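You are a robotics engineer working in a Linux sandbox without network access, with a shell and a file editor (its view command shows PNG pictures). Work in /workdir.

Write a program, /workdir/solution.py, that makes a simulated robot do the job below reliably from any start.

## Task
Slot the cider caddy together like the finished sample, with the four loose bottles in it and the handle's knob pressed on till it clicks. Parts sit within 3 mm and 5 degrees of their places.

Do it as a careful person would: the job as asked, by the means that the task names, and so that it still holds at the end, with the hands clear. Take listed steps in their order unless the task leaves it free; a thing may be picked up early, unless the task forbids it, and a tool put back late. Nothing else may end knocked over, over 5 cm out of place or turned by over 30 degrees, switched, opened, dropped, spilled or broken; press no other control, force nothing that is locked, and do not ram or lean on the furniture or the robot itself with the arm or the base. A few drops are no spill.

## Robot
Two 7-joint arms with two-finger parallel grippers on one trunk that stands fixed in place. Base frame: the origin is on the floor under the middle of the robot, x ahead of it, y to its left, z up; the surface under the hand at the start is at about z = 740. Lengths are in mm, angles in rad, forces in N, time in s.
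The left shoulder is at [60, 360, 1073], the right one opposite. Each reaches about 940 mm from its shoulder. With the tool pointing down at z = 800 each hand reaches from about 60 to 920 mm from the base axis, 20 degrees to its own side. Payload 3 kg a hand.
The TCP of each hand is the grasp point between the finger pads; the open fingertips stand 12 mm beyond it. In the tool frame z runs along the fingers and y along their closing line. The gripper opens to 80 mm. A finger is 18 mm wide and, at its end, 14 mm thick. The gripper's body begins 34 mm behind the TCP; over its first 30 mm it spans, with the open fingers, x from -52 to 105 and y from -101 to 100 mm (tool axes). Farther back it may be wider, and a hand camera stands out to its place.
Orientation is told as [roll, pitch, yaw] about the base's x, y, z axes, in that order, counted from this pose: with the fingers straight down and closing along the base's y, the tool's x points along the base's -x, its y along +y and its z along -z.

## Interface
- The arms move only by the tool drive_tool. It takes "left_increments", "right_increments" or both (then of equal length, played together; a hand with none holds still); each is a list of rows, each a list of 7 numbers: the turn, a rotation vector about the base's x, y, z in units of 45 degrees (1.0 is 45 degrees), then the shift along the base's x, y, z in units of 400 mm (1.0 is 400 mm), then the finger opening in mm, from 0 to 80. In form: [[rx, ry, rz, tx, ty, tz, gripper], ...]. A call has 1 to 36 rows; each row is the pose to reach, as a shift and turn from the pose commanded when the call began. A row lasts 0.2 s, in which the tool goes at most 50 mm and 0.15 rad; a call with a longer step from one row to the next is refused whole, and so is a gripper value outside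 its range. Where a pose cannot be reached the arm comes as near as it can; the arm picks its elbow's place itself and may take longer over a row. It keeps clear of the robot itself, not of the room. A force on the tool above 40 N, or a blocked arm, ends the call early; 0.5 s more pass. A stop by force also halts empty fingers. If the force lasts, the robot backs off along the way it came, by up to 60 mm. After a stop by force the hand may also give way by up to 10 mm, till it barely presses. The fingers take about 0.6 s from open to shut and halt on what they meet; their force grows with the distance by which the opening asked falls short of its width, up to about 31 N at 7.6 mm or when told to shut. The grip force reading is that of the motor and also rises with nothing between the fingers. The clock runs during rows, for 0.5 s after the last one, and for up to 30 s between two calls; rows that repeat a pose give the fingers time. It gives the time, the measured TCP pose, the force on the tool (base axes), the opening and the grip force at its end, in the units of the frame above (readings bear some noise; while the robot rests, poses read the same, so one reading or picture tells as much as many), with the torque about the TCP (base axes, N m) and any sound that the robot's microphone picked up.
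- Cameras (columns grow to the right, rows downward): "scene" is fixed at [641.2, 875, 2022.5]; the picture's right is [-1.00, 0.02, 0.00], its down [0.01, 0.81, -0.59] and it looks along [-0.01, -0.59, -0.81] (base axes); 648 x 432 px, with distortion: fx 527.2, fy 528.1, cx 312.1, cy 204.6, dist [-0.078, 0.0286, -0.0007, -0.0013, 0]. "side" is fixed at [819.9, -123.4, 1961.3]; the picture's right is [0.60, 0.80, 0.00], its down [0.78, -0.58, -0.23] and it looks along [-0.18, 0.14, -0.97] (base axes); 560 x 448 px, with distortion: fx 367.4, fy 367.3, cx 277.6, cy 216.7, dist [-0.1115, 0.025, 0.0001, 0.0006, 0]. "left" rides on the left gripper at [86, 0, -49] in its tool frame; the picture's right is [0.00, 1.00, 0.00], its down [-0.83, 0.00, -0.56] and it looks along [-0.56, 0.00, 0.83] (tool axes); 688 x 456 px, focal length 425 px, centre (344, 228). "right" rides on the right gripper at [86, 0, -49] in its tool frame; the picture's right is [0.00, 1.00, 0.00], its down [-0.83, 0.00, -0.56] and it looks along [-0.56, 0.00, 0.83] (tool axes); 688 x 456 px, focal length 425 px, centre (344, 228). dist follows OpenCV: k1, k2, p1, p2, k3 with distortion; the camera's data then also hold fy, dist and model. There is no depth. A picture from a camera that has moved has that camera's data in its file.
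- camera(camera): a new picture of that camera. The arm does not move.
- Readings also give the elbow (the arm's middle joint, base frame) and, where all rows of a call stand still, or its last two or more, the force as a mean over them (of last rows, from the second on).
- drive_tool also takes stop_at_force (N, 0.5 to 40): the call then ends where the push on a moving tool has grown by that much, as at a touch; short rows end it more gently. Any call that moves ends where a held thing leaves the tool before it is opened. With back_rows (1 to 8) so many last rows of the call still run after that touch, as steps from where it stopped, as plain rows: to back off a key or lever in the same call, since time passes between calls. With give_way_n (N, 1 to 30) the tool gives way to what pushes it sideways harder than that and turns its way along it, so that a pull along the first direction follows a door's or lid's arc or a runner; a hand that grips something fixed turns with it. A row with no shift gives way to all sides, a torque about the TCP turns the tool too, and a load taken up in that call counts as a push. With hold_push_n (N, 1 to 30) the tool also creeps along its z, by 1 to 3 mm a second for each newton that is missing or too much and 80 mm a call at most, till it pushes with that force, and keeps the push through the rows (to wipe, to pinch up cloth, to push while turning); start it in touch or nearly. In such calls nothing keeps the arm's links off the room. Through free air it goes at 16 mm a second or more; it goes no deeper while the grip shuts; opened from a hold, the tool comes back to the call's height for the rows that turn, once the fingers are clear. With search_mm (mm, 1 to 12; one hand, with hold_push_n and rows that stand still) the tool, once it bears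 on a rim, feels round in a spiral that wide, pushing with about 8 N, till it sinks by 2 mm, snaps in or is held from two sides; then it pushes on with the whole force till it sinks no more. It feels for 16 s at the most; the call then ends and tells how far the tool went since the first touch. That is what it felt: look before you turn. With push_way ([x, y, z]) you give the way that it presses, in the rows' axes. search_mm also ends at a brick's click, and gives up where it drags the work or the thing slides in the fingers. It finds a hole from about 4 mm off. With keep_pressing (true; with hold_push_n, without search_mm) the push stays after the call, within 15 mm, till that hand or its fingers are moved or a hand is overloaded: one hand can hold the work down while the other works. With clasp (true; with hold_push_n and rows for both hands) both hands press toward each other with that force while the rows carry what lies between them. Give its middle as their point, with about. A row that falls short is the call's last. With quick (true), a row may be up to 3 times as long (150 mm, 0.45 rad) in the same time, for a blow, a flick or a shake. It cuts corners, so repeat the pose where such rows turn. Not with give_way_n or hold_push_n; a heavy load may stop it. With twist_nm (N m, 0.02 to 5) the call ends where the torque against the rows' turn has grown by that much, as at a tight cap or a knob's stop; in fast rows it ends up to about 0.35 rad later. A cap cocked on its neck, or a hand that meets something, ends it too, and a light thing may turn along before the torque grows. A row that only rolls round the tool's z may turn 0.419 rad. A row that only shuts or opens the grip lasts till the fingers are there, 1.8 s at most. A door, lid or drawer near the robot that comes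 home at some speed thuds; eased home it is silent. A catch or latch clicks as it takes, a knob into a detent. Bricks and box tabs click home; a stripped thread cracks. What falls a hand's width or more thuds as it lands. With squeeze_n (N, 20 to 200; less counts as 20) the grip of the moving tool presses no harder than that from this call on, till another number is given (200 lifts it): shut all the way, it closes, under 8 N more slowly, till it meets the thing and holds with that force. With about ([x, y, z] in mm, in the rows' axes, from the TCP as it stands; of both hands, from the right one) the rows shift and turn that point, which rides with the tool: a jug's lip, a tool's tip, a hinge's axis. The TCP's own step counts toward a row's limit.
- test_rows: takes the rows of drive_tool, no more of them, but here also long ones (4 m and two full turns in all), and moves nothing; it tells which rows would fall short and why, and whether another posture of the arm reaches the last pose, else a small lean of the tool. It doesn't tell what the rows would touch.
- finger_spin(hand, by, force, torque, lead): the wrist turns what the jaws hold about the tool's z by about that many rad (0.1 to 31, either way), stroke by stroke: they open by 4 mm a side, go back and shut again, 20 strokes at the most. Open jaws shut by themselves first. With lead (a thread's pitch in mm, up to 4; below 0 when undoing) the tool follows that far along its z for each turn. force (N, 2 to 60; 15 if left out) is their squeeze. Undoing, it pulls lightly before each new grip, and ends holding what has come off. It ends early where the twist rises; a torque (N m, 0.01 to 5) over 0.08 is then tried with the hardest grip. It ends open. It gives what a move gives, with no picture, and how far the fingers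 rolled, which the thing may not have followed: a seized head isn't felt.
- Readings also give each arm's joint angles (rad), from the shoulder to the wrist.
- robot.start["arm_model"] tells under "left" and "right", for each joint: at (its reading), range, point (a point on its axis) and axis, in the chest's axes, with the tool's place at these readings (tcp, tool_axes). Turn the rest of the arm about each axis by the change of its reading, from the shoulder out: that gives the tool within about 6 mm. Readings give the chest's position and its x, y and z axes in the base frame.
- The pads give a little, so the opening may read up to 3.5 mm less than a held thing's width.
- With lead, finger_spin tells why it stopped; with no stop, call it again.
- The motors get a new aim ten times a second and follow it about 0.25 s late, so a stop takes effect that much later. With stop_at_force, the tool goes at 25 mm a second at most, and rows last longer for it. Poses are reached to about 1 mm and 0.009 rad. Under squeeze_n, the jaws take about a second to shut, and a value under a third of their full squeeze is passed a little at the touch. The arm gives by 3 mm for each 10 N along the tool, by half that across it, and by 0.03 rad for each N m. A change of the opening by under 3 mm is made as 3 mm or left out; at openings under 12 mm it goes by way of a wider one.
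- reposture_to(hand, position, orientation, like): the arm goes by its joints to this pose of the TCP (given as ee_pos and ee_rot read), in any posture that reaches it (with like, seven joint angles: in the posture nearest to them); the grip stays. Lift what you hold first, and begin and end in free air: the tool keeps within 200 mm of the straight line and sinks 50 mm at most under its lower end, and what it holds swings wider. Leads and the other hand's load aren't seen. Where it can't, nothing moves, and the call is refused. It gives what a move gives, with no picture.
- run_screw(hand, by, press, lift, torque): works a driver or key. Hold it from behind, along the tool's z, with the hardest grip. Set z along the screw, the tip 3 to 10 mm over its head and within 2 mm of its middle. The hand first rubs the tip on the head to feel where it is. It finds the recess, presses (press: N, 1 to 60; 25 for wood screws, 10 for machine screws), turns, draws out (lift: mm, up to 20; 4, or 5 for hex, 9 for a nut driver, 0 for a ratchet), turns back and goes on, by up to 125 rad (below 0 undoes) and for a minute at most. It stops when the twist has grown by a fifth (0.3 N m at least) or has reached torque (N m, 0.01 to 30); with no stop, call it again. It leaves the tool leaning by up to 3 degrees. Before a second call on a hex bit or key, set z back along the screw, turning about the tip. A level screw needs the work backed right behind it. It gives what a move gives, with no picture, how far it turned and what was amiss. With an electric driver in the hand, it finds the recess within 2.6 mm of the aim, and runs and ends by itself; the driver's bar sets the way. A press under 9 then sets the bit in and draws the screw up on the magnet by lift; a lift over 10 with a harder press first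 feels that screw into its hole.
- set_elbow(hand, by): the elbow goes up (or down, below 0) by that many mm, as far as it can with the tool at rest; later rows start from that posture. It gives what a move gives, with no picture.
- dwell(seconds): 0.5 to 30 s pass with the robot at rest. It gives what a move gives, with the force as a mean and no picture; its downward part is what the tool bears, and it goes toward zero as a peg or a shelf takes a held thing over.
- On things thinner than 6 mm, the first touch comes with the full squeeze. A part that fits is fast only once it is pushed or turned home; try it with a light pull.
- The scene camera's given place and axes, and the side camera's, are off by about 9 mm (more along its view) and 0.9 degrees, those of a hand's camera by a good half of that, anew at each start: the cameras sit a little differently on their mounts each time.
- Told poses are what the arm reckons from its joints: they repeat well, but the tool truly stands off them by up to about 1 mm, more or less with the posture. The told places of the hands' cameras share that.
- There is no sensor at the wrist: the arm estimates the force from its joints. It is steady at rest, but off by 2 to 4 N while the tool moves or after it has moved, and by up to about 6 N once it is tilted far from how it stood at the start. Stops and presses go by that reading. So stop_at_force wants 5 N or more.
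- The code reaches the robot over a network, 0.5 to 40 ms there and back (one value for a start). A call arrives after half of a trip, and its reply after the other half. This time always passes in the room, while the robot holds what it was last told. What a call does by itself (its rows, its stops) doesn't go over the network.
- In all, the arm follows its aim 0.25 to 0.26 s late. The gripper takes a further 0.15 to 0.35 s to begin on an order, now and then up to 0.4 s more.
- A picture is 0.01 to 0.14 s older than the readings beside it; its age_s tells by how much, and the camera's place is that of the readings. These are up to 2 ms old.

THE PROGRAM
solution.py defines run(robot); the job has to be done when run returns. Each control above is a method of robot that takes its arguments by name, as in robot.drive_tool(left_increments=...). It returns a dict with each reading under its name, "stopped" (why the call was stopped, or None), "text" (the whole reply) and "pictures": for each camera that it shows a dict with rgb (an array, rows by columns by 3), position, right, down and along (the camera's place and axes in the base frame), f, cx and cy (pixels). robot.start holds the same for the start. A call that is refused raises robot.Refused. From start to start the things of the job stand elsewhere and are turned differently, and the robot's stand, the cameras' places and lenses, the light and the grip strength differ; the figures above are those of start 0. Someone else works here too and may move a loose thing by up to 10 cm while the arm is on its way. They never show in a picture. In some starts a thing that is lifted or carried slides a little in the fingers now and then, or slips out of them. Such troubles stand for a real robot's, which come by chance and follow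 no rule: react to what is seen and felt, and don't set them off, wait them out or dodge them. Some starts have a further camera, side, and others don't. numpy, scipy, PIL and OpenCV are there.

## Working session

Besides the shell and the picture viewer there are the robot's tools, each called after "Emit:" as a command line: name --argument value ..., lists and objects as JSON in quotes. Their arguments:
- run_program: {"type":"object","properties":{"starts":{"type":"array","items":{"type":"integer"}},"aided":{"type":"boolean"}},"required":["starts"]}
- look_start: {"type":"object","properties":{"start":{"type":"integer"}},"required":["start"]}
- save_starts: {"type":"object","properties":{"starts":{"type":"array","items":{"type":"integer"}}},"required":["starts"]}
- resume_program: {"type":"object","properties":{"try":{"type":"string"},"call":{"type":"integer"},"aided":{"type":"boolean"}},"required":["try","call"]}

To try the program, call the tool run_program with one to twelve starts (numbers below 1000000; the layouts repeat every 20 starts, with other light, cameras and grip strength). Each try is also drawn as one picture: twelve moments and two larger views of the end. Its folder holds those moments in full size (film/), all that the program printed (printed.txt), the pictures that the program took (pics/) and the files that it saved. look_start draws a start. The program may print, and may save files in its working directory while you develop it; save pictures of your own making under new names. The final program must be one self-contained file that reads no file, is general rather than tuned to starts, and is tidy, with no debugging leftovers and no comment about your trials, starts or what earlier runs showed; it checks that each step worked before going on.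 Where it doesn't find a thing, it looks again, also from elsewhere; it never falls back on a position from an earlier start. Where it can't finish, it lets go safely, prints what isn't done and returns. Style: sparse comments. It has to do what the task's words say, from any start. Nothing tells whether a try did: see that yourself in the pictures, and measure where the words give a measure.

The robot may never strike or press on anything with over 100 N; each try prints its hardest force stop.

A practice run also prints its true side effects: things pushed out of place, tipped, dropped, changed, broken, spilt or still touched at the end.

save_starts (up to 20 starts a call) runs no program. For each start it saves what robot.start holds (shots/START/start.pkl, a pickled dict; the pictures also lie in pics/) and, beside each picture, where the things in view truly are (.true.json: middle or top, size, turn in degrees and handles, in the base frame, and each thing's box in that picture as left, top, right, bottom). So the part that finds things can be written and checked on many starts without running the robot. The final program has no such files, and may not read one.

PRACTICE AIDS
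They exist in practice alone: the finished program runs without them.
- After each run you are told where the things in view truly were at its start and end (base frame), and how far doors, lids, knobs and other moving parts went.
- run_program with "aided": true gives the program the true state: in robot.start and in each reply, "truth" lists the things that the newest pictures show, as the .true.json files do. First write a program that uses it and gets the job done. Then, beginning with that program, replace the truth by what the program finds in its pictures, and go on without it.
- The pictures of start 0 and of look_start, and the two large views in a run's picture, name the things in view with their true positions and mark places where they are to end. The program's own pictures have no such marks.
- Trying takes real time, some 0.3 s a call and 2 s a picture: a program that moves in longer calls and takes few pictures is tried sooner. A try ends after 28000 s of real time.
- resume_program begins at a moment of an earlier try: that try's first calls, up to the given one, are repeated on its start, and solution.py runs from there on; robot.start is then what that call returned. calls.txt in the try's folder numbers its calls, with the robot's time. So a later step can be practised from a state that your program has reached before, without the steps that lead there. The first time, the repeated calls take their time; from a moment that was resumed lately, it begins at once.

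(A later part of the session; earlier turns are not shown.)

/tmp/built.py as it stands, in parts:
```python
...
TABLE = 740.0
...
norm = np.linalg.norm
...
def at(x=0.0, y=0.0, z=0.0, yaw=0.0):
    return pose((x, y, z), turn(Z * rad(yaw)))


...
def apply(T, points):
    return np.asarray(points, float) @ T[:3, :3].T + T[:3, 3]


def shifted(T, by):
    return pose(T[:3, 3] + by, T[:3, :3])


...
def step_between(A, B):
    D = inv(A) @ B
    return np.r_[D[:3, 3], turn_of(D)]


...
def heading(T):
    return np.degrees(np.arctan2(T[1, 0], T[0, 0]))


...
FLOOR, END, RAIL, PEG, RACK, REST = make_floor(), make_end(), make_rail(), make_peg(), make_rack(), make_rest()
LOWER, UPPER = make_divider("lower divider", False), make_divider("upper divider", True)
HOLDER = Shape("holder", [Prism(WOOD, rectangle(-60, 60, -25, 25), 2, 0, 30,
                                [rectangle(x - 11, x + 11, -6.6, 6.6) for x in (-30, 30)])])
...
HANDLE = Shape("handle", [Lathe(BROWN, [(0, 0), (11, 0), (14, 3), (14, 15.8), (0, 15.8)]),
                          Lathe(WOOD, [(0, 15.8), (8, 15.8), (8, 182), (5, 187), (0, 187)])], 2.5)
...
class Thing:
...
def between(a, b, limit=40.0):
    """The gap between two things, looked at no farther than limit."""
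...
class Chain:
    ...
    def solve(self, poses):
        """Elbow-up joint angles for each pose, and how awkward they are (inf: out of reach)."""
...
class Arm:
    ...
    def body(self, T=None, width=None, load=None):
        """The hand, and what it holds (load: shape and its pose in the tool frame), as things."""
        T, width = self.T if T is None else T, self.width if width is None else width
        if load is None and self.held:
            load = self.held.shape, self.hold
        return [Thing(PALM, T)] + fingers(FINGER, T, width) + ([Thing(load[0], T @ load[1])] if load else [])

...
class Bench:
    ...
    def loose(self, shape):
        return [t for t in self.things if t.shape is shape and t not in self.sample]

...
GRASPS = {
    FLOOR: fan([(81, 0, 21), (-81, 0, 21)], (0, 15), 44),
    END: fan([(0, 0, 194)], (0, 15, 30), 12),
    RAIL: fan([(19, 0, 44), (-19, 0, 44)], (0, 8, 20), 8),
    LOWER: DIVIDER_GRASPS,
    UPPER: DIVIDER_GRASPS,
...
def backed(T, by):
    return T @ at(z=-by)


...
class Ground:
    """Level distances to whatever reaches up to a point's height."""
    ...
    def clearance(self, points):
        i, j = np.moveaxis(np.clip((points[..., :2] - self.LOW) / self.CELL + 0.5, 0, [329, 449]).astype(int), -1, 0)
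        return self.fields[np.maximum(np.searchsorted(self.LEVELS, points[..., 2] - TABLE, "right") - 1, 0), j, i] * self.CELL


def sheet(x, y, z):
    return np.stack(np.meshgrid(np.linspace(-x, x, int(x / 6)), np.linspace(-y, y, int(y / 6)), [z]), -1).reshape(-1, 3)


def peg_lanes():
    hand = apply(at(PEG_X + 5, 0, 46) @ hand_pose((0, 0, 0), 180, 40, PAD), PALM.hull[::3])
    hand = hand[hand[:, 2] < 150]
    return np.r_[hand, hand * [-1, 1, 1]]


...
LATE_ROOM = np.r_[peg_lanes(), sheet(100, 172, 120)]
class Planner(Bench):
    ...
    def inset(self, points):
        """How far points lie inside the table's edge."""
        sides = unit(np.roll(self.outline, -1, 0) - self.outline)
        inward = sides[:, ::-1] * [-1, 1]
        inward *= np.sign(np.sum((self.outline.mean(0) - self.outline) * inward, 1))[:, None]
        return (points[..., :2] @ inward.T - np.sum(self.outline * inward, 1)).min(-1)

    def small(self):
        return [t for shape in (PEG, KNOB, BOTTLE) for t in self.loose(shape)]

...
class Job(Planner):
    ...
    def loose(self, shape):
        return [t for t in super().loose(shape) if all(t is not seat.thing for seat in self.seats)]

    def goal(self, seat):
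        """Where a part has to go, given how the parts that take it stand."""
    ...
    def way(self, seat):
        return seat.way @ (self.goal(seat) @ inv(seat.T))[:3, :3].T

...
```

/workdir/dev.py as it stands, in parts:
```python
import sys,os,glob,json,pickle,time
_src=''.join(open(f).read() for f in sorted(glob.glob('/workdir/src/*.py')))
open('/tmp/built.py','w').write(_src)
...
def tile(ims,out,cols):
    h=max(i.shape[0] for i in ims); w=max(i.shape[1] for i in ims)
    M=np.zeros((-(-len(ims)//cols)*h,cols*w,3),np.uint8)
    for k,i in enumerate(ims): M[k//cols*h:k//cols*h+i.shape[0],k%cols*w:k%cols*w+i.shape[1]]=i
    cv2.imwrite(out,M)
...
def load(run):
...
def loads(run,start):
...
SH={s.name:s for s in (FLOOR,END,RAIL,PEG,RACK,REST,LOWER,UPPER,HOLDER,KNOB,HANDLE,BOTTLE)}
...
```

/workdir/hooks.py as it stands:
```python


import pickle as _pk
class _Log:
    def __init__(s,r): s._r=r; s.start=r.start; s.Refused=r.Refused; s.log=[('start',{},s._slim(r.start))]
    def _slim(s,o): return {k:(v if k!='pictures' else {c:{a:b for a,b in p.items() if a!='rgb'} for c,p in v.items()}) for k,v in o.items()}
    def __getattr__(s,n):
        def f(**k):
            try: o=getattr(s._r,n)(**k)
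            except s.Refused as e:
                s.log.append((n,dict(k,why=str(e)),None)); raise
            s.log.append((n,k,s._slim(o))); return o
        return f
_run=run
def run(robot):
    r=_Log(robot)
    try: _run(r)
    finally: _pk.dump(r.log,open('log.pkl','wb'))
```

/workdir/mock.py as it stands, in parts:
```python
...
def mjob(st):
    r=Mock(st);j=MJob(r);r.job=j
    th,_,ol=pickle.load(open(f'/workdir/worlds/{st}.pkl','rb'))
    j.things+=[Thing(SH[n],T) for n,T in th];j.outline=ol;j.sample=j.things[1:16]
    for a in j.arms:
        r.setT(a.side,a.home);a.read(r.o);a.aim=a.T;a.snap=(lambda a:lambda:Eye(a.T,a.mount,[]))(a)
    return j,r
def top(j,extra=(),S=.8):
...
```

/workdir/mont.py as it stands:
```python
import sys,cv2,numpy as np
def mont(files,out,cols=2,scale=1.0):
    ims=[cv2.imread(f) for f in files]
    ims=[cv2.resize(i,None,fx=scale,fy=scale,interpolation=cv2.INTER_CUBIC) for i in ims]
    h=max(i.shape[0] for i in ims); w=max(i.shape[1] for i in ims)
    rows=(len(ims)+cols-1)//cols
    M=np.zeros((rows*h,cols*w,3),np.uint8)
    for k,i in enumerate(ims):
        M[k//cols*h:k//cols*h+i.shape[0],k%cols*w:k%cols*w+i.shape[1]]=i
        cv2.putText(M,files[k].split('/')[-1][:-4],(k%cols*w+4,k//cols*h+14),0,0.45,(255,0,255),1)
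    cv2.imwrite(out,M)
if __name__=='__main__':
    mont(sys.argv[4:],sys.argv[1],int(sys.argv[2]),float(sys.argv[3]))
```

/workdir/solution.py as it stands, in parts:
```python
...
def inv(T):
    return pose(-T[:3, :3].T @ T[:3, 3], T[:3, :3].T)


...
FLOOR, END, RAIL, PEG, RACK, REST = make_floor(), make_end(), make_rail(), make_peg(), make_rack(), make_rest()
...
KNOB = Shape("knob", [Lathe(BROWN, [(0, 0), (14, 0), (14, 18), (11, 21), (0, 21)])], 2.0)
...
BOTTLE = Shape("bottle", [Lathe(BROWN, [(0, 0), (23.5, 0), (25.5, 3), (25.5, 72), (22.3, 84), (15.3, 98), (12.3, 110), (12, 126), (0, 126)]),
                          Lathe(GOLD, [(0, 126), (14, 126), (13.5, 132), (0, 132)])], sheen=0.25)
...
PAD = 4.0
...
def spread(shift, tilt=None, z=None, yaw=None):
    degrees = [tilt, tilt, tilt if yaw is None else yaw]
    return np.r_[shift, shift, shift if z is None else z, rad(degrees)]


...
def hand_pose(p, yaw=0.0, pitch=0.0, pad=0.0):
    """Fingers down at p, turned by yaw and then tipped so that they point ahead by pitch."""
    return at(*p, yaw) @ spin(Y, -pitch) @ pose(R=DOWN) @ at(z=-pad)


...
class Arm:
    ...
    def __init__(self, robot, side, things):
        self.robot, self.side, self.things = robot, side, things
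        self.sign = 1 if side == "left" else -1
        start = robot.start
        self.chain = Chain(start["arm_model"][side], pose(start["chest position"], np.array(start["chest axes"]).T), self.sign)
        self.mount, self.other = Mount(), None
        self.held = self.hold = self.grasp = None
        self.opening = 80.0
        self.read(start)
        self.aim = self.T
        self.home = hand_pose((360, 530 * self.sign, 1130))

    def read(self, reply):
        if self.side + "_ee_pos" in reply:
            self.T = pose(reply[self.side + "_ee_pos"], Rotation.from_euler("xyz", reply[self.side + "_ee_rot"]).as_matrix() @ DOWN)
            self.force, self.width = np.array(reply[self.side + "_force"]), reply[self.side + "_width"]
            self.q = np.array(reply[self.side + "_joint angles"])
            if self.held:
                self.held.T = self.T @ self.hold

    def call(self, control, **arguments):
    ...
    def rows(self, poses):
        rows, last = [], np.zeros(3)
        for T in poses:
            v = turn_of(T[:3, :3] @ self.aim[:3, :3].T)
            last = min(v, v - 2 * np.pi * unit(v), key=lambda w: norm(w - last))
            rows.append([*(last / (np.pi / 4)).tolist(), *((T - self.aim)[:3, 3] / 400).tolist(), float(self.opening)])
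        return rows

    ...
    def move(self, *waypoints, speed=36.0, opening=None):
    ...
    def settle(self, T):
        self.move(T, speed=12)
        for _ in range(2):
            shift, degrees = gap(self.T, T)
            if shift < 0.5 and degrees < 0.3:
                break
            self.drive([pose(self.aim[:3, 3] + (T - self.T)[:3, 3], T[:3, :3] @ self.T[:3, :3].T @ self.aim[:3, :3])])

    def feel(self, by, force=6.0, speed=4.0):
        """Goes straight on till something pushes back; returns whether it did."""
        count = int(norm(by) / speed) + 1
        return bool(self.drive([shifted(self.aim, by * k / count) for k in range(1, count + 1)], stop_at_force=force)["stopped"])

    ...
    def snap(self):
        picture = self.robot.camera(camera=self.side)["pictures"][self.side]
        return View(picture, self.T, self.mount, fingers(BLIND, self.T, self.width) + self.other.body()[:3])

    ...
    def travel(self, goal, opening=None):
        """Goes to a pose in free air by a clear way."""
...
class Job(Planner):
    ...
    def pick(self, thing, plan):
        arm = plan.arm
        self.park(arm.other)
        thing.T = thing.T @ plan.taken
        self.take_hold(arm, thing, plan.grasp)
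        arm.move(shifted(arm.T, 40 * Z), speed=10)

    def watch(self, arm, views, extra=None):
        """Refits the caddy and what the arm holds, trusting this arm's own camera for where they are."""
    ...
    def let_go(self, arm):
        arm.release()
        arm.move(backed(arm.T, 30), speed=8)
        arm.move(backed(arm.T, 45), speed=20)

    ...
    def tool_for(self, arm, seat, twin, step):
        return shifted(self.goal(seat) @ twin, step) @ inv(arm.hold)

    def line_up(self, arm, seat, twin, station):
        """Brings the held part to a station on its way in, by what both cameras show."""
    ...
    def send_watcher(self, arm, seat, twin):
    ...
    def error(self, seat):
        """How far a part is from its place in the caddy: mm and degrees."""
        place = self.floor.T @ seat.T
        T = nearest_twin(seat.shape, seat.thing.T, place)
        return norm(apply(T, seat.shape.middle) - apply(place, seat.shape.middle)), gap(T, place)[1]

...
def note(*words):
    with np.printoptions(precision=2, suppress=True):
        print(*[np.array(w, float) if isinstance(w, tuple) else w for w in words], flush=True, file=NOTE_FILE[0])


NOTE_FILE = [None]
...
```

View /workdir/runs/012_start14/film.png

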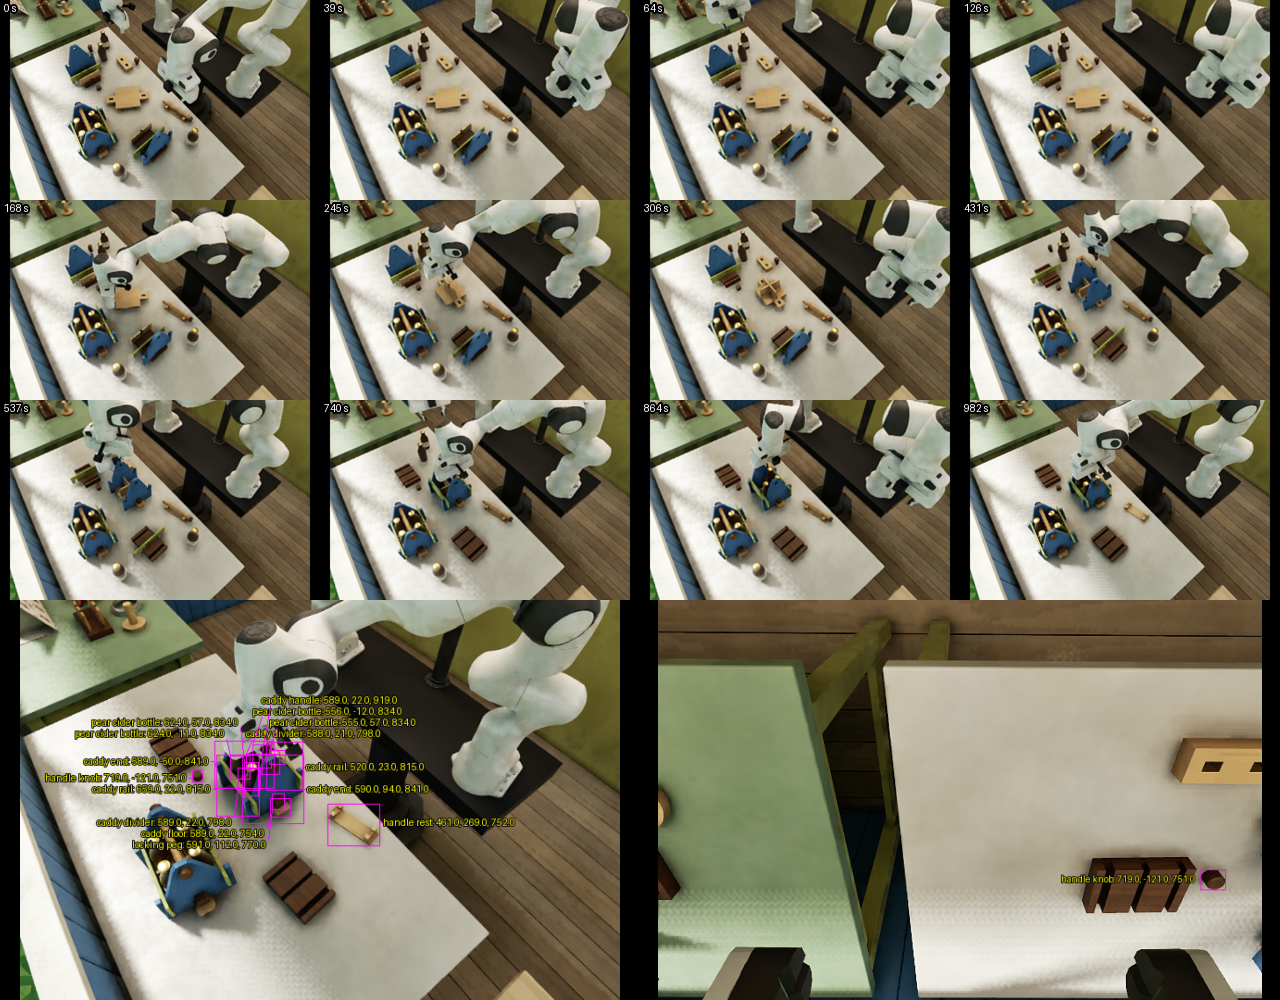

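```bash
cd /workdir; grep -v -E "^(spot|cpu)" runs/012_start14/notes.txt | cut -c1-130 | tail -n +18
```

```text
grip end 11.9 [-0.08  0.15  0.09  0.   -0.    0.  ]
watch floor 0.91/259 [-0.7  0.7 -0.4  0.   0.  -0. ] end 0.97/389 [0.3 0.8 0.1 0.2 0.2 0.3]
watch floor 0.92/259 [ 0.2 -0.1 -0.3  0.   0.   0. ] end 0.97/388 [-0.4  0.3 -0.   0.1  0.1  0. ]
watch floor 0.90/239 [-0.2  0.3 -0.4  0.   0.   0. ] end 0.97/367 [ 0.2  0.1 -0.1  0.  -0.1  0.1]
touch [589.72 150.91 739.53] [-2.1 -0.1  3.1]
pushed False [-0.3  1.3 -2.2] [ 0.87 -0.85  0.55 -0.   -0.   -0.01]
watch floor 0.77/264 [-1.1  0.8 -0.2  0.   0.  -0.3] end 0.94/340 [ 2.  -0.5 -0.9 -0.3 -0.4  0.1]
placed end [0.72 0.18] [ 0.72 -0.67 -0.14 -0.14 -0.09  0.08]
fill end right 0.5 [  0.   0. 198.] [ 0.  0. -1.]
grip end 11.9 [-0.5  -0.14 -0.13 -0.    0.    0.  ]
watch floor 0.88/209 [ 1.2 -1.2 -0.2  0.  -0.   0. ] end 0.98/377 [ 0.4 -0.1  0.2  0.   0.2  0.1]
watch floor 0.85/190 [-0.1 -0.  -0.2  0.   0.   0. ] end 0.97/349 [ 0.1 -0.1 -0.  -0.  -0.1  0. ]
touch [ 587.12 -105.01  740.23] [-0.2 -1.8  1.2]
pushed False [-0.7 -1.7 -0.3] [ 0.21 -0.08  0.37 -0.    0.   -0.  ]
watch floor 0.86/151 [-0.4  0.3  0.1  0.  -0.  -0. ] end 0.94/300 [ 0.4  0.3 -0.2 -0.1 -0.  -0. ]
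placed end [0.35 0.16] [-0.07 -0.05  0.15  0.03 -0.13 -0.09]
shift peg [624. 508. 740.] -160.00000000000003 left 1.8095488804200706
grip peg 25.5 [-0.17 -0.76  0.12  0.    0.    0.  ]
fill peg left 4.7 [-0.   -7.41 47.19] [ 0.   0.6 -0.8]
grip peg 25.2 [ 0.28  0.1   0.07 -0.    0.   -0.  ]
watch floor 0.82/240 [-0.4  0.3  0.7 -0.  -0.   0.1] peg 0.89/112 [ 0.2 -0.8 -0.3 -0.3 -0.3 -0.4]
watch floor 0.84/227 [ 0.1 -0.2  0.8 -0.  -0.1 -0.1] peg 0.89/61 [ 0.1  0.6 -0.3  0.8 -0.2  0. ]
pushed False [-0.9  1.1  2.5] [-0.07 -0.23  0.01  0.   -0.   -0.  ]
watch floor 0.86/242 [-0.3  0.1  0.6 -0.  -0.   0. ] peg 0.92/106 [-0.2  0.9  1.2  0.5  0.2  0. ]
placed peg [0.69 0.77] [-0.4   0.35  0.6   0.75  0.11 -0.07]
fill peg right 4.9 [-0.   -7.41 47.19] [ 0.   0.6 -0.8]
grip peg 25.2 [-0.05 -0.04 -0.03 -0.    0.    0.  ]
watch floor 0.88/238 [ 0.7 -1.1  0.4 -0.   0.  -0.2] peg 0.92/113 [ 0.2 -1.  -0.8 -0.5 -0.1  0.2]
watch floor 0.87/237 [-0.3 -0.1  0.5 -0.   0.1  0.1] peg 0.89/115 [-0.1  1.2  0.1  1.5  0.2  0.2]
watch floor 0.85/237 [ 0.2 -0.   0.5 -0.   0.1 -0. ] peg 0.93/113 [ 0.  -0.9 -0.1 -1.3 -0.1  0.3]
watch floor 0.85/204 [-0.2  0.5  0.8 -0.   0.1  0. ] peg 0.90/61 [ 0.1 -0.2  0.1 -0.2 -0.  -0. ]
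pushed True [ 0.8 -1.5  2.8] [ 0.08 -0.62 -0.3  -0.   -0.01 -0.01]
watch floor 0.88/225 [ 0.2 -0.3  0.3 -0.   0.1 -0.1] peg 0.88/104 [-0.3 -1.2  1.2 -0.9 -0.1 -0.5]
placed peg [0.52 1.12] [-0.17 -0.43  0.51 -0.75  0.14 -0.81]
fill rail left 1.9 [-18.44   0.    47.96] [-0.14  0.   -0.99]
grip rail 7.3 [-0.36  0.19  0.48 -0.01 -0.    0.  ]
watch floor 0.82/212 [-0.7  1.3 -0.1  0.1  0.   0. ] rail 0.98/208 [ 5.1  0.3 -0.2 -0.1  0.1  0.2]
watch floor 0.77/208 [-0.1  0.  -0.1  0.  -0.  -0. ] rail 0.98/207 [ 0.2  0.1  0.1  0.1  0.  -0. ]
watch floor 0.74/160 [ 0.4 -0.   0.   0.  -0.   0.1] rail 0.97/207 [-0.2  0.1  0.1  0.  -0.  -0. ]
pushed False [-0.5 -0.4  4.1] [ 0.33  0.43  0.39 -0.    0.    0.  ]
watch floor 0.63/178 [-0.3  0.  -0.2  0.1  0.   0.1] rail 0.97/287 [-1.1 -0.2 -0.4 -0.5  0.1 -0.1]
placed rail [0.84 0.63] [-0.89 -0.34  0.06 -0.56  0.13  0.26]
fill rail right 2.2 [-18.44   0.    47.96] [-0.14  0.   -0.99]
grip rail 7.3 [ 0.03 -0.11  0.92  0.   -0.01  0.  ]
watch floor 0.81/136 [ 1.  -0.7 -0.  -0.  -0.  -0.2] rail 0.98/214 [ 0.2  0.1  0.1  0.3 -0.2  0. ]
watch floor 0.78/130 [-0.  -0.1  0.2 -0.   0.   0.1] rail 0.98/211 [ 0.  -0.1  0.3 -0.1 -0.   0.1]
pushed False [-1.  -1.5  1.4] [ 0.23 -0.53  0.26 -0.01  0.   -0.  ]
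watch floor 0.64/132 [ 0.3  0.1 -0.1  0.   0.  -0. ] rail 0.99/269 [ 0.6  0.1 -0.2  0.4 -0.1 -0. ]
placed rail [0.41 0.37] [ 0.19 -0.11  0.34  0.01  0.02  0.37]
fill bottle left 1.2 [  1.04   0.   125.86] [-0.26  0.   -0.97]
grip bottle 25.5 [-0.02 -0.1   0.64  0.    0.    0.  ]
watch floor 0.77/141 [-1.1  0.6 -0.2  0.1  0.  -0. ] bottle 0.76/209 [-0.9  0.9  0.3  0.3  0.5 -0. ]
watch floor 0.77/141 [ 0.  -0.1 -0.4  0.  -0.  -0. ] bottle 0.77/216 [-0.4 -0.  -0.1 -0.   0.2 -0. ]
watch floor 0.76/139 [ 0.   0.1 -0.3  0.  -0.   0. ] bottle 0.78/199 [ 0.2 -0.1  0.2 -0.  -0.2 -0. ]
pushed False [-1.5 -0.6  3.5] [-0.92 -0.38  0.59 -0.    0.01 -0.  ]
watch floor 0.67/179 [ 0.   0.1 -0.3  0.  -0.   0.1] bottle 0.79/191 [-1.3  1.2 -1.1  0.4  0.1  0.1]
placed bottle [1.2  0.62] [-0.32  1.4  -0.3   0.46 -0.41  0.09]
fill bottle right 1.6 [  1.69   0.   125.63] [-0.42  0.   -0.91]
grip bottle 25.5 [ 0.24  0.29 -0.27  0.01  0.   -0.  ]
watch floor 0.64/170 [ 0.7 -0.9 -0.   0.   0.  -0. ] bottle 0.79/172 [-1.1  0.5  1.   0.3  0.4 -0. ]
watch floor 0.60/167 [ 0.1  0.2 -0.   0.  -0.   0. ] bottle 0.77/164 [ 0.1  0.1 -0.2  0.1 -0.  -0. ]
pushed False [-0.1 -1.3  0.4] [-0.2   0.32  0.33  0.    0.   -0.  ]
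watch floor 0.57/174 [ 0.   0.2 -0.1 -0.  -0.  -0.1] bottle 0.77/129 [-0.7  0.6 -0.9 -0.1  0.2 -0.2]
placed bottle [0.7  0.21] [-0.36  0.29 -0.46 -0.17  0.13 -0.09]
fill bottle right 1.2 [  1.04   0.   125.86] [-0.26  0.   -0.97]
grip bottle 26.2 [-0.48  0.02  0.31 -0.   -0.   -0.  ]
watch floor 0.66/187 [-0.1 -0.7 -0.1  0.  -0.   0.1] bottle 0.74/197 [-1.3 -0.3  1.  -0.1  0.6  0. ]
watch floor 0.68/185 [-0.2 -0.2 -0.1  0.   0.  -0. ] bottle 0.74/190 [ 0.9  0.8 -1.   0.5  0.1 -0. ]
pushed False [-1.2  0.1  0.1] [-0.38 -0.29 -0.38 -0.    0.    0.  ]
watch floor 0.62/186 [-0.2  0.3 -0.1  0.1 -0.  -0. ] bottle 0.68/179 [ 1.7  1.6  0.1  1.1 -0.9  0. ]
placed bottle [0.82 1.11] [ 1.49  1.02 -0.17  0.93 -0.6   0.02]
fill bottle left 1.7 [ -1.69   0.   125.63] [ 0.42  0.   -0.91]
grip bottle 26.2 [-0.23 -0.08 -0.64 -0.01  0.    0.  ]
watch floor 0.76/82 [-0.2  0.9  0.2 -0.   0.  -0.1] bottle 0.74/182 [ 1.8  0.3  0.8  0.1 -1.2  0.1]
watch floor 0.71/82 [ 0.6 -0.3  0.2  0.   0.   0. ] bottle 0.74/177 [ 0.2 -0.1 -0.1 -0.  -0.4  0.1]
watch floor 0.66/82 [-1.1  0.5 -0.1  0.  -0.   0.2] bottle 0.73/172 [ 0.7  0.1 -0.2  0.1  0.2  0. ]
pushed False [-0.5  0.2  1.4] [0.52 0.56 1.12 0.   0.   0.  ]
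watch floor 0.56/82 [ 0.2 -0.1  0.2  0.   0.  -0. ] bottle 0.65/174 [-1.7  1.7 -0.6  1.1  1.8 -0. ]
placed bottle [0.78 1.98] [-2.58  1.53  0.33  0.96  1.71  0.02]
fill handle left 6.3 [-4.   0.   3.2] [ 1.  0. -0.]
grip handle 26.6 [ 0.14  0.13 -0.1  -0.    0.   -0.  ]
watch floor 0.70/66 [-0.9 -0.5  0.3 -0.   0.  -0.1] handle 0.96/178 [ 0.2  0.2 -0.4  0.3 -0.5  0. ]
watch floor 0.76/70 [ 0.1 -0.   0.2 -0.  -0.   0. ] handle 0.96/161 [-0.1  0.1  0.   0.3  0.3  0. ]
watch floor 0.91/58 [ 0.5  0.5  0.1 -0.  -0.   0. ] handle 0.95/151 [ 0.2  0.   0.2 -0.2 -0.5  0. ]
pushed False [0.2 2.1 2. ] [ 0.2   0.68  0.89  0.01  0.   -0.  ]
watch floor 0.93/56 [ 0.4 -0.1  0.1 -0.   0.   0. ] handle 0.91/257 [-0.1  0.5 -0.2  0.1  0.2 -0.6]
placed handle [1.26 0.29] [-0.37  0.44  1.25  0.24  0.16 -0.58]
```

```bash
cd /workdir && cat >> mock.py <<'E'
def endjob(run,st,tag='end'):
    import shutil
    th,_,ol=pickle.load(open(f'/workdir/runs/{run:03d}_start{st}/{tag}.pkl','rb'))
    j,r=mjob(st%20);del j.things[:];j.things+=[Thing(SH[n],T) for n,T in th];j.outline=ol;j.sample=j.things[1:16]
    j.floor=j.things[0];j.site=j.floor.T
    for s in j.seats:
        for t in j.loose(s.shape):
            if norm(t.middle-apply(j.floor.T@s.T,s.shape.middle))<6: s.thing=t;break
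    return j,r
E
cat > t3.py <<'E'
from mock import *
log,pics=loads(12,13)
n,k,o=log[-1];print(o['text'][-500:]);print(np.array(k['right_increments'])[-3:]*([45]*3+[400]*3+[1]),log[-3][2]['right_ee_pos'],log[-3][2]['right_ee_rot'],o['right_ee_pos'],o['right_ee_rot'],o['right_force'],o['right_joint angles'])
ims=[]
for st in (3,0):
    j,r=endjob(12,st);ims.append(top(j,[apply(j.site,LATE_ROOM)])[200:,200:900])
    seat=j.seats[4];goal=j.goal(seat);way=j.way(seat);a=j.left;g=GRASPS[PEG][13]
    tool=goal@g.T
    if tool[1,2]>0: tool=goal@at(yaw=180)@g.T
    poses=[tool, backed(tool, 35), backed(tool, 75)] + [shifted(tool, step * share) for step in way for share in (0.5, 1)]
    q,aw=a.chain.solve(poses);print(aw)
    for T in poses[:2]: print([(part.name,t.name,round(between(part,t,12),1)) for part in a.body(T,g.release) for t in j.things if between(part,t,12)<12])
    print(step_between(j.floor.T@j.seats[2].T,j.seats[2].thing.T))
tile(ims,'v/a.png',2)
E
python3 t3.py
```

```text
_elbow: [-77.0, 331.9, 1368.0]
right_ee_pos: [614.3, -137.2, 967.8]
right_ee_rot: [0.003, -0.004, 0.003]
right_force: [3.9, -1.5, 15.6]
right_ft_torque: [-0.01, 0.18, -0.15]
right_width: 12.0
right_gripper_force: 28.7
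right_joint angles: [0.41, 0.26, -0.03, 2.005, 0.012, 0.871, 0.37]
right_elbow: [208.8, -297.9, 1356.9]
right joints allow a turn about the tool's z of: [1.745, -4.189]
chest position: [-0.0, 0.1, 1073.0]
chest axes: [[1.0, 0.0, 0.0001], [0.0, 1.0, -0.0001], [-0.0001, 0.0001, 1.0]]
[[  -0.28   -0.34    5.24 -123.56   47.24  -21.19    0.  ]
 [  -0.28   -0.34    5.24 -123.56   47.24  -24.87    0.  ]
 [  -0.28   -0.34    5.24 -123.56   47.24  -28.55    0.  ]] [734.8, -184.6, 987.1] [0.005, 0.009, -0.087] [614.3, -137.2, 967.8] [0.003, -0.004, 0.003] [3.9, -1.5, 15.6] [0.41, 0.26, -0.03, 2.005, 0.012, 0.871, 0.37]
[0. 0. 0. 0. 0. 0. 0.]
[('palm', 'rack', np.float64(3.8)), ('palm', 'end', np.float64(5.6)), ('finger', 'floor', np.float64(6.7)), ('finger', 'end', np.float64(2.0)), ('finger', 'floor', np.float64(6.8)), ('finger', 'end', np.float64(2.0))]
[('palm', 'rail', np.float64(-1.4))]
[ 0.49 -1.27 -0.19 -0.   -0.    0.  ]
[0.06 0.02 0.   0.03 0.   0.04 0.02]
[('palm', 'end', np.float64(5.4)), ('finger', 'floor', np.float64(6.7)), ('finger', 'end', np.float64(2.0)), ('finger', 'floor', np.float64(6.8)), ('finger', 'end', np.float64(1.9))]
[]
[ 0.85 -1.25 -0.12 -0.    0.   -0.  ]
```

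```bash
cd /workdir && for s in 3 13 14; do cp runs/012_start$s/world.pkl worlds/$s.pkl; done; cat > t3.py <<'E'
from mock import *
ims=[]
S2=np.r_[sheet(134,88,0)]
S1=np.r_[sheet(116,64,0),sheet(105,105,110)]
for st in range(20):
    j,r=mjob(st);floor=j.things[0]
    fixed=[t for t in j.things if t is not floor and t not in j.small()]
    late=[t for t in fixed if t in j.sample or t.shape not in (END,LOWER,UPPER)]
    sites=np.array([at(x,y,TABLE,yaw) for x in range(480,730,10) for y in range(-180,181,10) for yaw in range(60,121,10)])
    def room(g,pts): return np.concatenate([g.clearance(pts@c[:,:3,:3].transpose(0,2,1)+c[:,None,:3,3]).min(1) for c in np.array_split(sites,30)])
    edge=j.inset(sheet(134,88,0)[[0,21,-22,-1]]@sites[:,:3,:3].transpose(0,2,1)+sites[:,None,:3,3]).min(1)
    out=[]
    for skip in ((),(HOLDER,),(RAIL,),(HOLDER,REST,HANDLE)):
        g1=Ground([t for t in fixed if t.shape not in skip or t.shape is RAIL]);g2=Ground([t for t in late if t.shape not in skip or t.shape is RAIL]);g3=Ground([t for t in late if t.shape not in skip])
        m=np.min([room(g1,S1),room(g2,S2),room(g3,peg_lanes()),edge],0);k=m.argmax()
        out.append('%3d (%d,%d,%d)'%(m[k],*sites[k][:2,3],round(heading(sites[k]))))
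        if not skip: best=sites[k];bm=m[k]
    print(st,*out,sep='\t')
    if bm<14: ims.append(top(j,[apply(best,S2),apply(best,peg_lanes())],.5)[100:,100:600])
tile(ims,'v/a.png',3)
E
python3 t3.py
```

```text
0	 23 (690,-20,120)	 46 (580,-80,90)	 28 (630,-20,90)	 52 (580,-20,90)
1	 21 (620,180,80)	 47 (600,150,60)	 33 (680,180,60)	 58 (560,170,80)
2	 25 (620,70,70)	 37 (610,20,70)	 25 (620,70,70)	 58 (610,80,100)
3	 12 (680,-10,60)	 17 (620,-10,60)	 16 (670,-10,60)	 44 (530,10,90)
4	 12 (560,40,90)	 20 (550,40,70)	 14 (550,70,60)	 46 (530,120,90)
5	 16 (650,-80,120)	 17 (560,-120,60)	 16 (650,-80,120)	 40 (530,-60,90)
6	 14 (600,80,80)	 25 (570,70,60)	 16 (610,130,80)	 51 (560,130,80)
7	 20 (560,-80,90)	 33 (540,-70,90)	 20 (560,-80,90)	 40 (520,-70,90)
8	 20 (660,80,90)	 30 (650,80,80)	 20 (660,80,90)	 50 (630,110,90)
9	  4 (580,90,120)	  8 (530,70,70)	  4 (580,90,120)	 30 (510,130,90)
10	 37 (590,-50,120)	 50 (590,-130,60)	 40 (620,-70,80)	 77 (560,-60,90)
11	 12 (600,60,80)	 31 (570,30,60)	 12 (600,60,80)	 60 (540,80,90)
12	 19 (640,20,70)	 31 (580,-50,60)	 19 (640,20,70)	 50 (530,20,90)
13	  0 (540,-180,90)	  6 (560,-30,80)	  0 (540,-180,90)	 26 (560,50,90)
14	 23 (600,40,100)	 55 (560,-30,80)	 23 (600,40,100)	 68 (550,20,90)
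15	  8 (650,-40,90)	 44 (660,-80,100)	 20 (710,-50,100)	 48 (650,-80,100)
16	 23 (640,-10,100)	 49 (580,-90,90)	 23 (640,-10,100)	 54 (590,-80,90)
17	  8 (570,20,100)	 23 (620,10,80)	  8 (570,20,100)	 52 (580,40,90)
18	 16 (580,80,90)	 24 (570,30,70)	 24 (590,50,90)	 49 (530,100,90)
19	 16 (600,130,100)	 44 (580,80,90)	 16 (600,130,100)	 45 (580,110,90)
```

View /workdir/v/a.png

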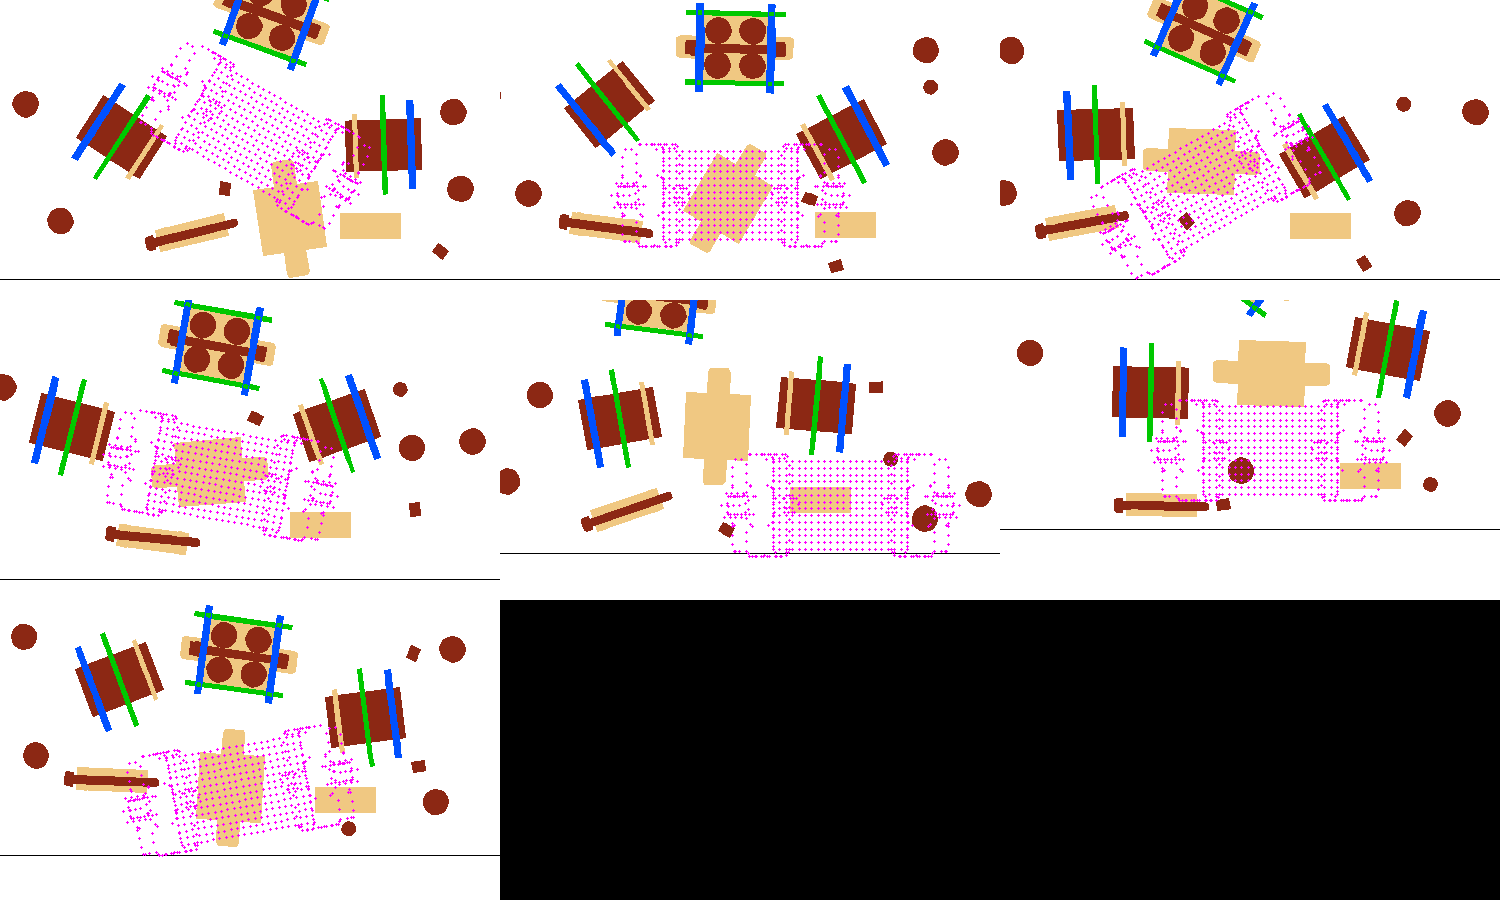

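```bash
cd /workdir && cat >> hooks.py <<'E'
_SH={s.name:s for s in (FLOOR,END,RAIL,PEG,RACK,REST,LOWER,UPPER,HOLDER,KNOB,HANDLE,BOTTLE)}
def dump(b,tag):
    _pk.dump(([(t.name,t.T) for t in b.things],{a.side:a.mount.T for a in b.arms},b.outline),open(tag+'.pkl','wb'))
    r=b.left.robot
    _pk.dump(dict(calls=len(r.log)-1,start={k:r.start[k] for k in('arm_model','chest position','chest axes')}),open(tag+'.meta','wb'))
def restore(robot,state):
    (th,ms,ol),meta=state
    robot.start={**meta['start'],**robot.start}
    b=Job(robot);b.things+=[Thing(_SH[n],np.array(T)) for n,T in th];b.outline=np.array(ol,np.float32);b.sample=b.things[1:16]
    for a in b.arms: a.mount.T=np.array(ms[a.side]);a.opening=round(a.width)
    b.floor=b.things[0];b.site=b.floor.T
    for s in b.seats:
        for t in b.loose(s.shape):
            if norm(t.middle-apply(b.floor.T@s.T,s.shape.middle))<6: s.thing=t;break
    return b
E
cat > mkres.py <<'E'
import sys,pickle,glob,os,numpy as np
run,st,tag,exp=int(sys.argv[1]),int(sys.argv[2]),sys.argv[3],sys.argv[4]
d=f'/workdir/runs/{run:03d}_start{st}/'
w=pickle.load(open(d+tag+'.pkl','rb'))
if os.path.exists(d+tag+'.meta'): meta=pickle.load(open(d+tag+'.meta','rb'))
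else:
    log=pickle.load(open(d+'log.pkl','rb'));meta=dict(calls=len(log)-1,start={k:log[0][2][k] for k in('arm_model','chest position','chest axes')})
def plain(x):
    if isinstance(x,dict): return {k:plain(v) for k,v in x.items()}
    if isinstance(x,(list,tuple)): return [plain(v) for v in x]
    return x.tolist() if hasattr(x,'tolist') else x
src=''.join(open(f).read() for f in sorted(glob.glob('/workdir/src/*.py')))
open('/workdir/solution.py','w').write(src+'\nSTATE='+repr(plain((w,meta)))+'\n'+open(exp).read()+open('/workdir/hooks.py').read())
print('call',meta['calls'])
E
cat > ek.py <<'E'
def run(robot):
    import traceback
    NOTE_FILE[0]=open('notes.txt','w')
    b=restore(robot,STATE)
    seat=b.seats[-1];knob=b.loose(KNOB)[0];handle=b.seats[-2].thing
    plan=b.plan(knob,b.goal(seat),b.way(seat));arm=plan.arm;note(arm.side,plan.cost,plan.grasp.T)
    b.pick(knob,plan)
    arm.travel(b.tool_for(arm,seat,plan.put,b.way(seat)[0]))
    b.send_watcher(arm,seat,plan.put)
    b.line_up(arm,seat,plan.put,0)
    arm.move(b.tool_for(arm,seat,plan.put,b.way(seat)[1]),speed=5)
    b.line_up(arm,seat,plan.put,1)
    o=arm.other;ax=-handle.T[:3,2]
    face=handle.p
    T=hand_pose(face+ax*(9.5+8),heading(b.floor.T)+180,0,PAD)
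    o.travel(shifted(T,60*Z),0);o.settle(T);o.snap()
    o.settle(shifted(T,-ax*7.7));o.snap();arm.snap()
    note('f0',o.force@ax,arm.force@ax,ax)
    dump(b,'pre')
    note('feel',arm.feel(ax*25,6,1.5),(arm.held.p-b.goal(seat)[:3,3])@ax,o.force@ax,arm.force@ax)
    for k in range(16):
        A,B=shifted(arm.aim,ax*0.9),shifted(o.aim,-ax*0.35)
        r=arm.call('drive_tool',**{arm.side+'_increments':arm.rows([A]*3),o.side+'_increments':o.rows([B]*3)});arm.aim,o.aim=A,B
        note(k,round((arm.held.p-b.goal(seat)[:3,3])@ax,2),round((o.T[:3,3]-face)@ax-9.5,2),o.force,arm.force,arm.width,r['stopped'],[(k_,v) for k_,v in r.items() if not k_.startswith(('left','right','chest','time','text','truth','pict','stopped'))])
        if r['stopped'] or 'click' in r['text'] or -arm.force@ax>33: note(r['text'][-300:]);break
    arm.snap();o.snap()
    b.let_go(arm);o.move(shifted(o.T,ax*10),speed=4);o.move(shifted(o.T,Z*50))
    seat.thing=knob
    b.watch(arm,[arm.snap(),o.snap()],{knob:spread(4,3,3),handle:spread(3,1,3)})
    note(b.error(seat),b.error(b.seats[-2]),inv(handle.T)@knob.T)
E
python3 mkres.py 12 14 end ek.py
```

```text
call 621
```

Emit:
resume_program --try "012_start14" --call 621 --aided true

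```text
start 14: the program ran to its end; ended at 1064 s after 64 calls; force stops 0; side effects: none; picture: runs/013_start14/film.png
truly, at the start (base frame, mm): caddy floor middle [625.0, 47.0, 754.0], turned -29.0 degrees; caddy divider middle [686.0, 272.0, 778.0], turned 7.0 degrees; caddy divider middle [729.0, -190.0, 778.0], turned 1.0 degrees; caddy end middle [673.0, 381.0, 849.0], turned 7.0 degrees; locking peg middle [431.0, -152.0, 766.0], turned 114.0 degrees; caddy rail middle [679.0, 327.0, 773.0], turned 7.0 degrees; caddy end middle [732.0, -300.0, 849.0], turned 1.0 degrees; locking peg middle [615.0, -436.0, 766.0], turned -129.0 degrees; caddy rail middle [731.0, -245.0, 773.0], turned 1.0 degrees; pear cider bottle middle [510.0, 438.0, 806.0], turned 126.0 degrees; pear cider bottle middle [864.0, 366.0, 806.0], turned -76.0 degrees; pear cider bottle middle [581.0, -319.0, 806.0], turned -13.0 degrees; pear cider bottle middle [513.0, -414.0, 806.0], turned 143.0 degrees; caddy handle middle [460.0, 270.0, 764.0], turned 14.0 degrees; handle knob middle [719.0, -121.0, 751.0], turned -138.0 degrees; handle rest middle [461.0, 269.0, 752.0], turned -76.0 degrees
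truly, at the end (base frame, mm): caddy floor middle [589.0, 22.0, 754.0], turned -91.0 degrees; caddy divider middle [588.0, 24.0, 798.0], turned -91.0 degrees; caddy divider middle [589.0, 23.0, 798.0], turned -1.0 degrees; caddy end middle [590.0, 95.0, 841.0], turned -1.0 degrees; locking peg middle [591.0, 112.0, 770.0], turned -1.0 degrees; caddy rail middle [521.0, 25.0, 815.0], turned -91.0 degrees; caddy end middle [589.0, -46.0, 841.0], turned -1.0 degrees; locking peg middle [588.0, -67.0, 770.0], turned 179.0 degrees; caddy rail middle [659.0, 23.0, 815.0], turned 89.0 degrees; pear cider bottle middle [555.0, 57.0, 834.0], turned 16.0 degrees; pear cider bottle middle [624.0, -11.0, 834.0], turned -179.0 degrees; pear cider bottle middle [624.0, 57.0, 834.0], turned -78.0 degrees; pear cider bottle middle [555.0, -12.0, 834.0], turned -126.0 degrees; caddy handle middle [590.0, 24.0, 919.0], turned -1.0 degrees; handle knob middle [589.0, -68.0, 919.0], turned -1.0 degrees; key holder middle [500.0, -190.0, 755.0], turned -90.0 degrees
```

```bash
cd /workdir && cut -c1-170 runs/013_start14/notes.txt; python3 mont.py v/a.png 3 0.9 $(ls runs/013_start14/pics/*.png | tail -9)
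```

```text
right 3.7641334081803715 [[-1.  0.  0.  0.]
 [ 0.  1.  0.  0.]
 [ 0.  0. -1. 17.]
 [ 0.  0.  0.  1.]]
spot knob [ 1. 50.] [ 1.09 -0.1   0.03 -0.   -0.    0.01]
spot knob [ 0.98 54.  ] [-0.03 -0.03  0.14 -0.   -0.    0.02]
grip knob 26.6 [ 0.    0.14 -0.91  0.    0.    0.01]
watch floor 0.64/36 [1.  1.1 0.1 0.1 0.1 0. ] knob 0.98/52 [-0.5 -0.2  0.7 -0.2 -0.2  0. ]
watch floor 0.54/41 [ 2.4 -0.5 -0.3 -0.   0.2 -0.2] knob 0.98/52 [-0.1 -0.1  0.2  0.  -0.1 -0. ]
watch floor 0.48/42 [-0.   0.5 -0.2  0.   0.2  0.1] knob 0.81/52 [-0.2  0.1  0.1  0.2  0.1  0. ]
watch floor 0.63/43 [-1.  -0.3 -0.1  0.   0.1  0.2] knob 0.92/52 [ 0.6 -0.  -0.2 -0.  -0.1  0. ]
f0 0.6218866884520375 -0.22563334390505416 [0.01 1.   0.01]
feel True -6.559230528168683 -0.07563400097352402 -1.0474814770636185
0 -5.95 1.86 [1.9 0.6 0.7] [ 2.5 -2.3  5.5] 26.6 None []
1 -5.95 1.86 [1.1 2.7 0.9] [ 2.9 -4.1  5.6] 26.6 None []
2 -5.95 1.86 [1.4 2.7 0.8] [ 2.9 -4.1  5.7] 26.6 None []
3 -5.25 2.36 [1.8 2.6 0.7] [ 3.2 -3.9  6.7] 26.6 None []
4 -2.06 -0.04 [ 1.2 -0.1  0.3] [ 2.7 -0.4  3.4] 26.6 None []
5 -0.66 0.06 [1.1 0.  0.3] [ 3.8 -0.9  3.6] 26.6 None []
6 -1.06 -0.63 [0.7 1.  0.7] [ 3.8 -2.2  3.2] 26.6 None []
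7 -0.66 -0.33 [0.7 2.3 0.6] [ 3.4 -3.7  3.1] 26.6 None []
8 0.05 0.37 [1.1 3.1 1. ] [ 3.1 -4.9  3.3] 26.6 None []
9 0.05 0.37 [1.2 5.5 1. ] [ 2.5 -7.6  3.4] 26.6 None []
10 0.05 0.37 [1.2 5.5 1. ] [ 2.5 -7.5  3.4] 26.6 None []
11 0.75 0.77 [1.3 6.3 1. ] [ 2.6 -9.2  4.1] 26.6 None []
12 0.85 0.77 [0.6 8.  1.2] [  2.  -10.8   4.1] 26.6 None []
13 1.46 1.57 [0.9 9.1 1.2] [  1.6 -12.5   4.7] 26.6 None []
14 1.46 1.57 [1.  9.1 1.2] [  1.9 -12.5   4.7] 26.6 None []
15 1.36 1.47 [ 0.9 11.5  1.2] [  1.1 -14.9   4.9] 26.6 None []
watch floor 0.96/56 [ 0.6 -0.6 -0.3  0.   0.1 -0. ] knob 0.86/50 [-0.3  0.2  2.9  0.2  0.  -0.1] handle 0.97/35 [-0.9 -1.1 -1.9  0.1  0.5 -0. ]
[3.23 0.16] [0.83 0.08] [[  1.     0.    -0.    -0.73]
 [ -0.     1.     0.    -0.05]
 [  0.    -0.     1.   176.15]
 [  0.     0.     0.     1.  ]]
```

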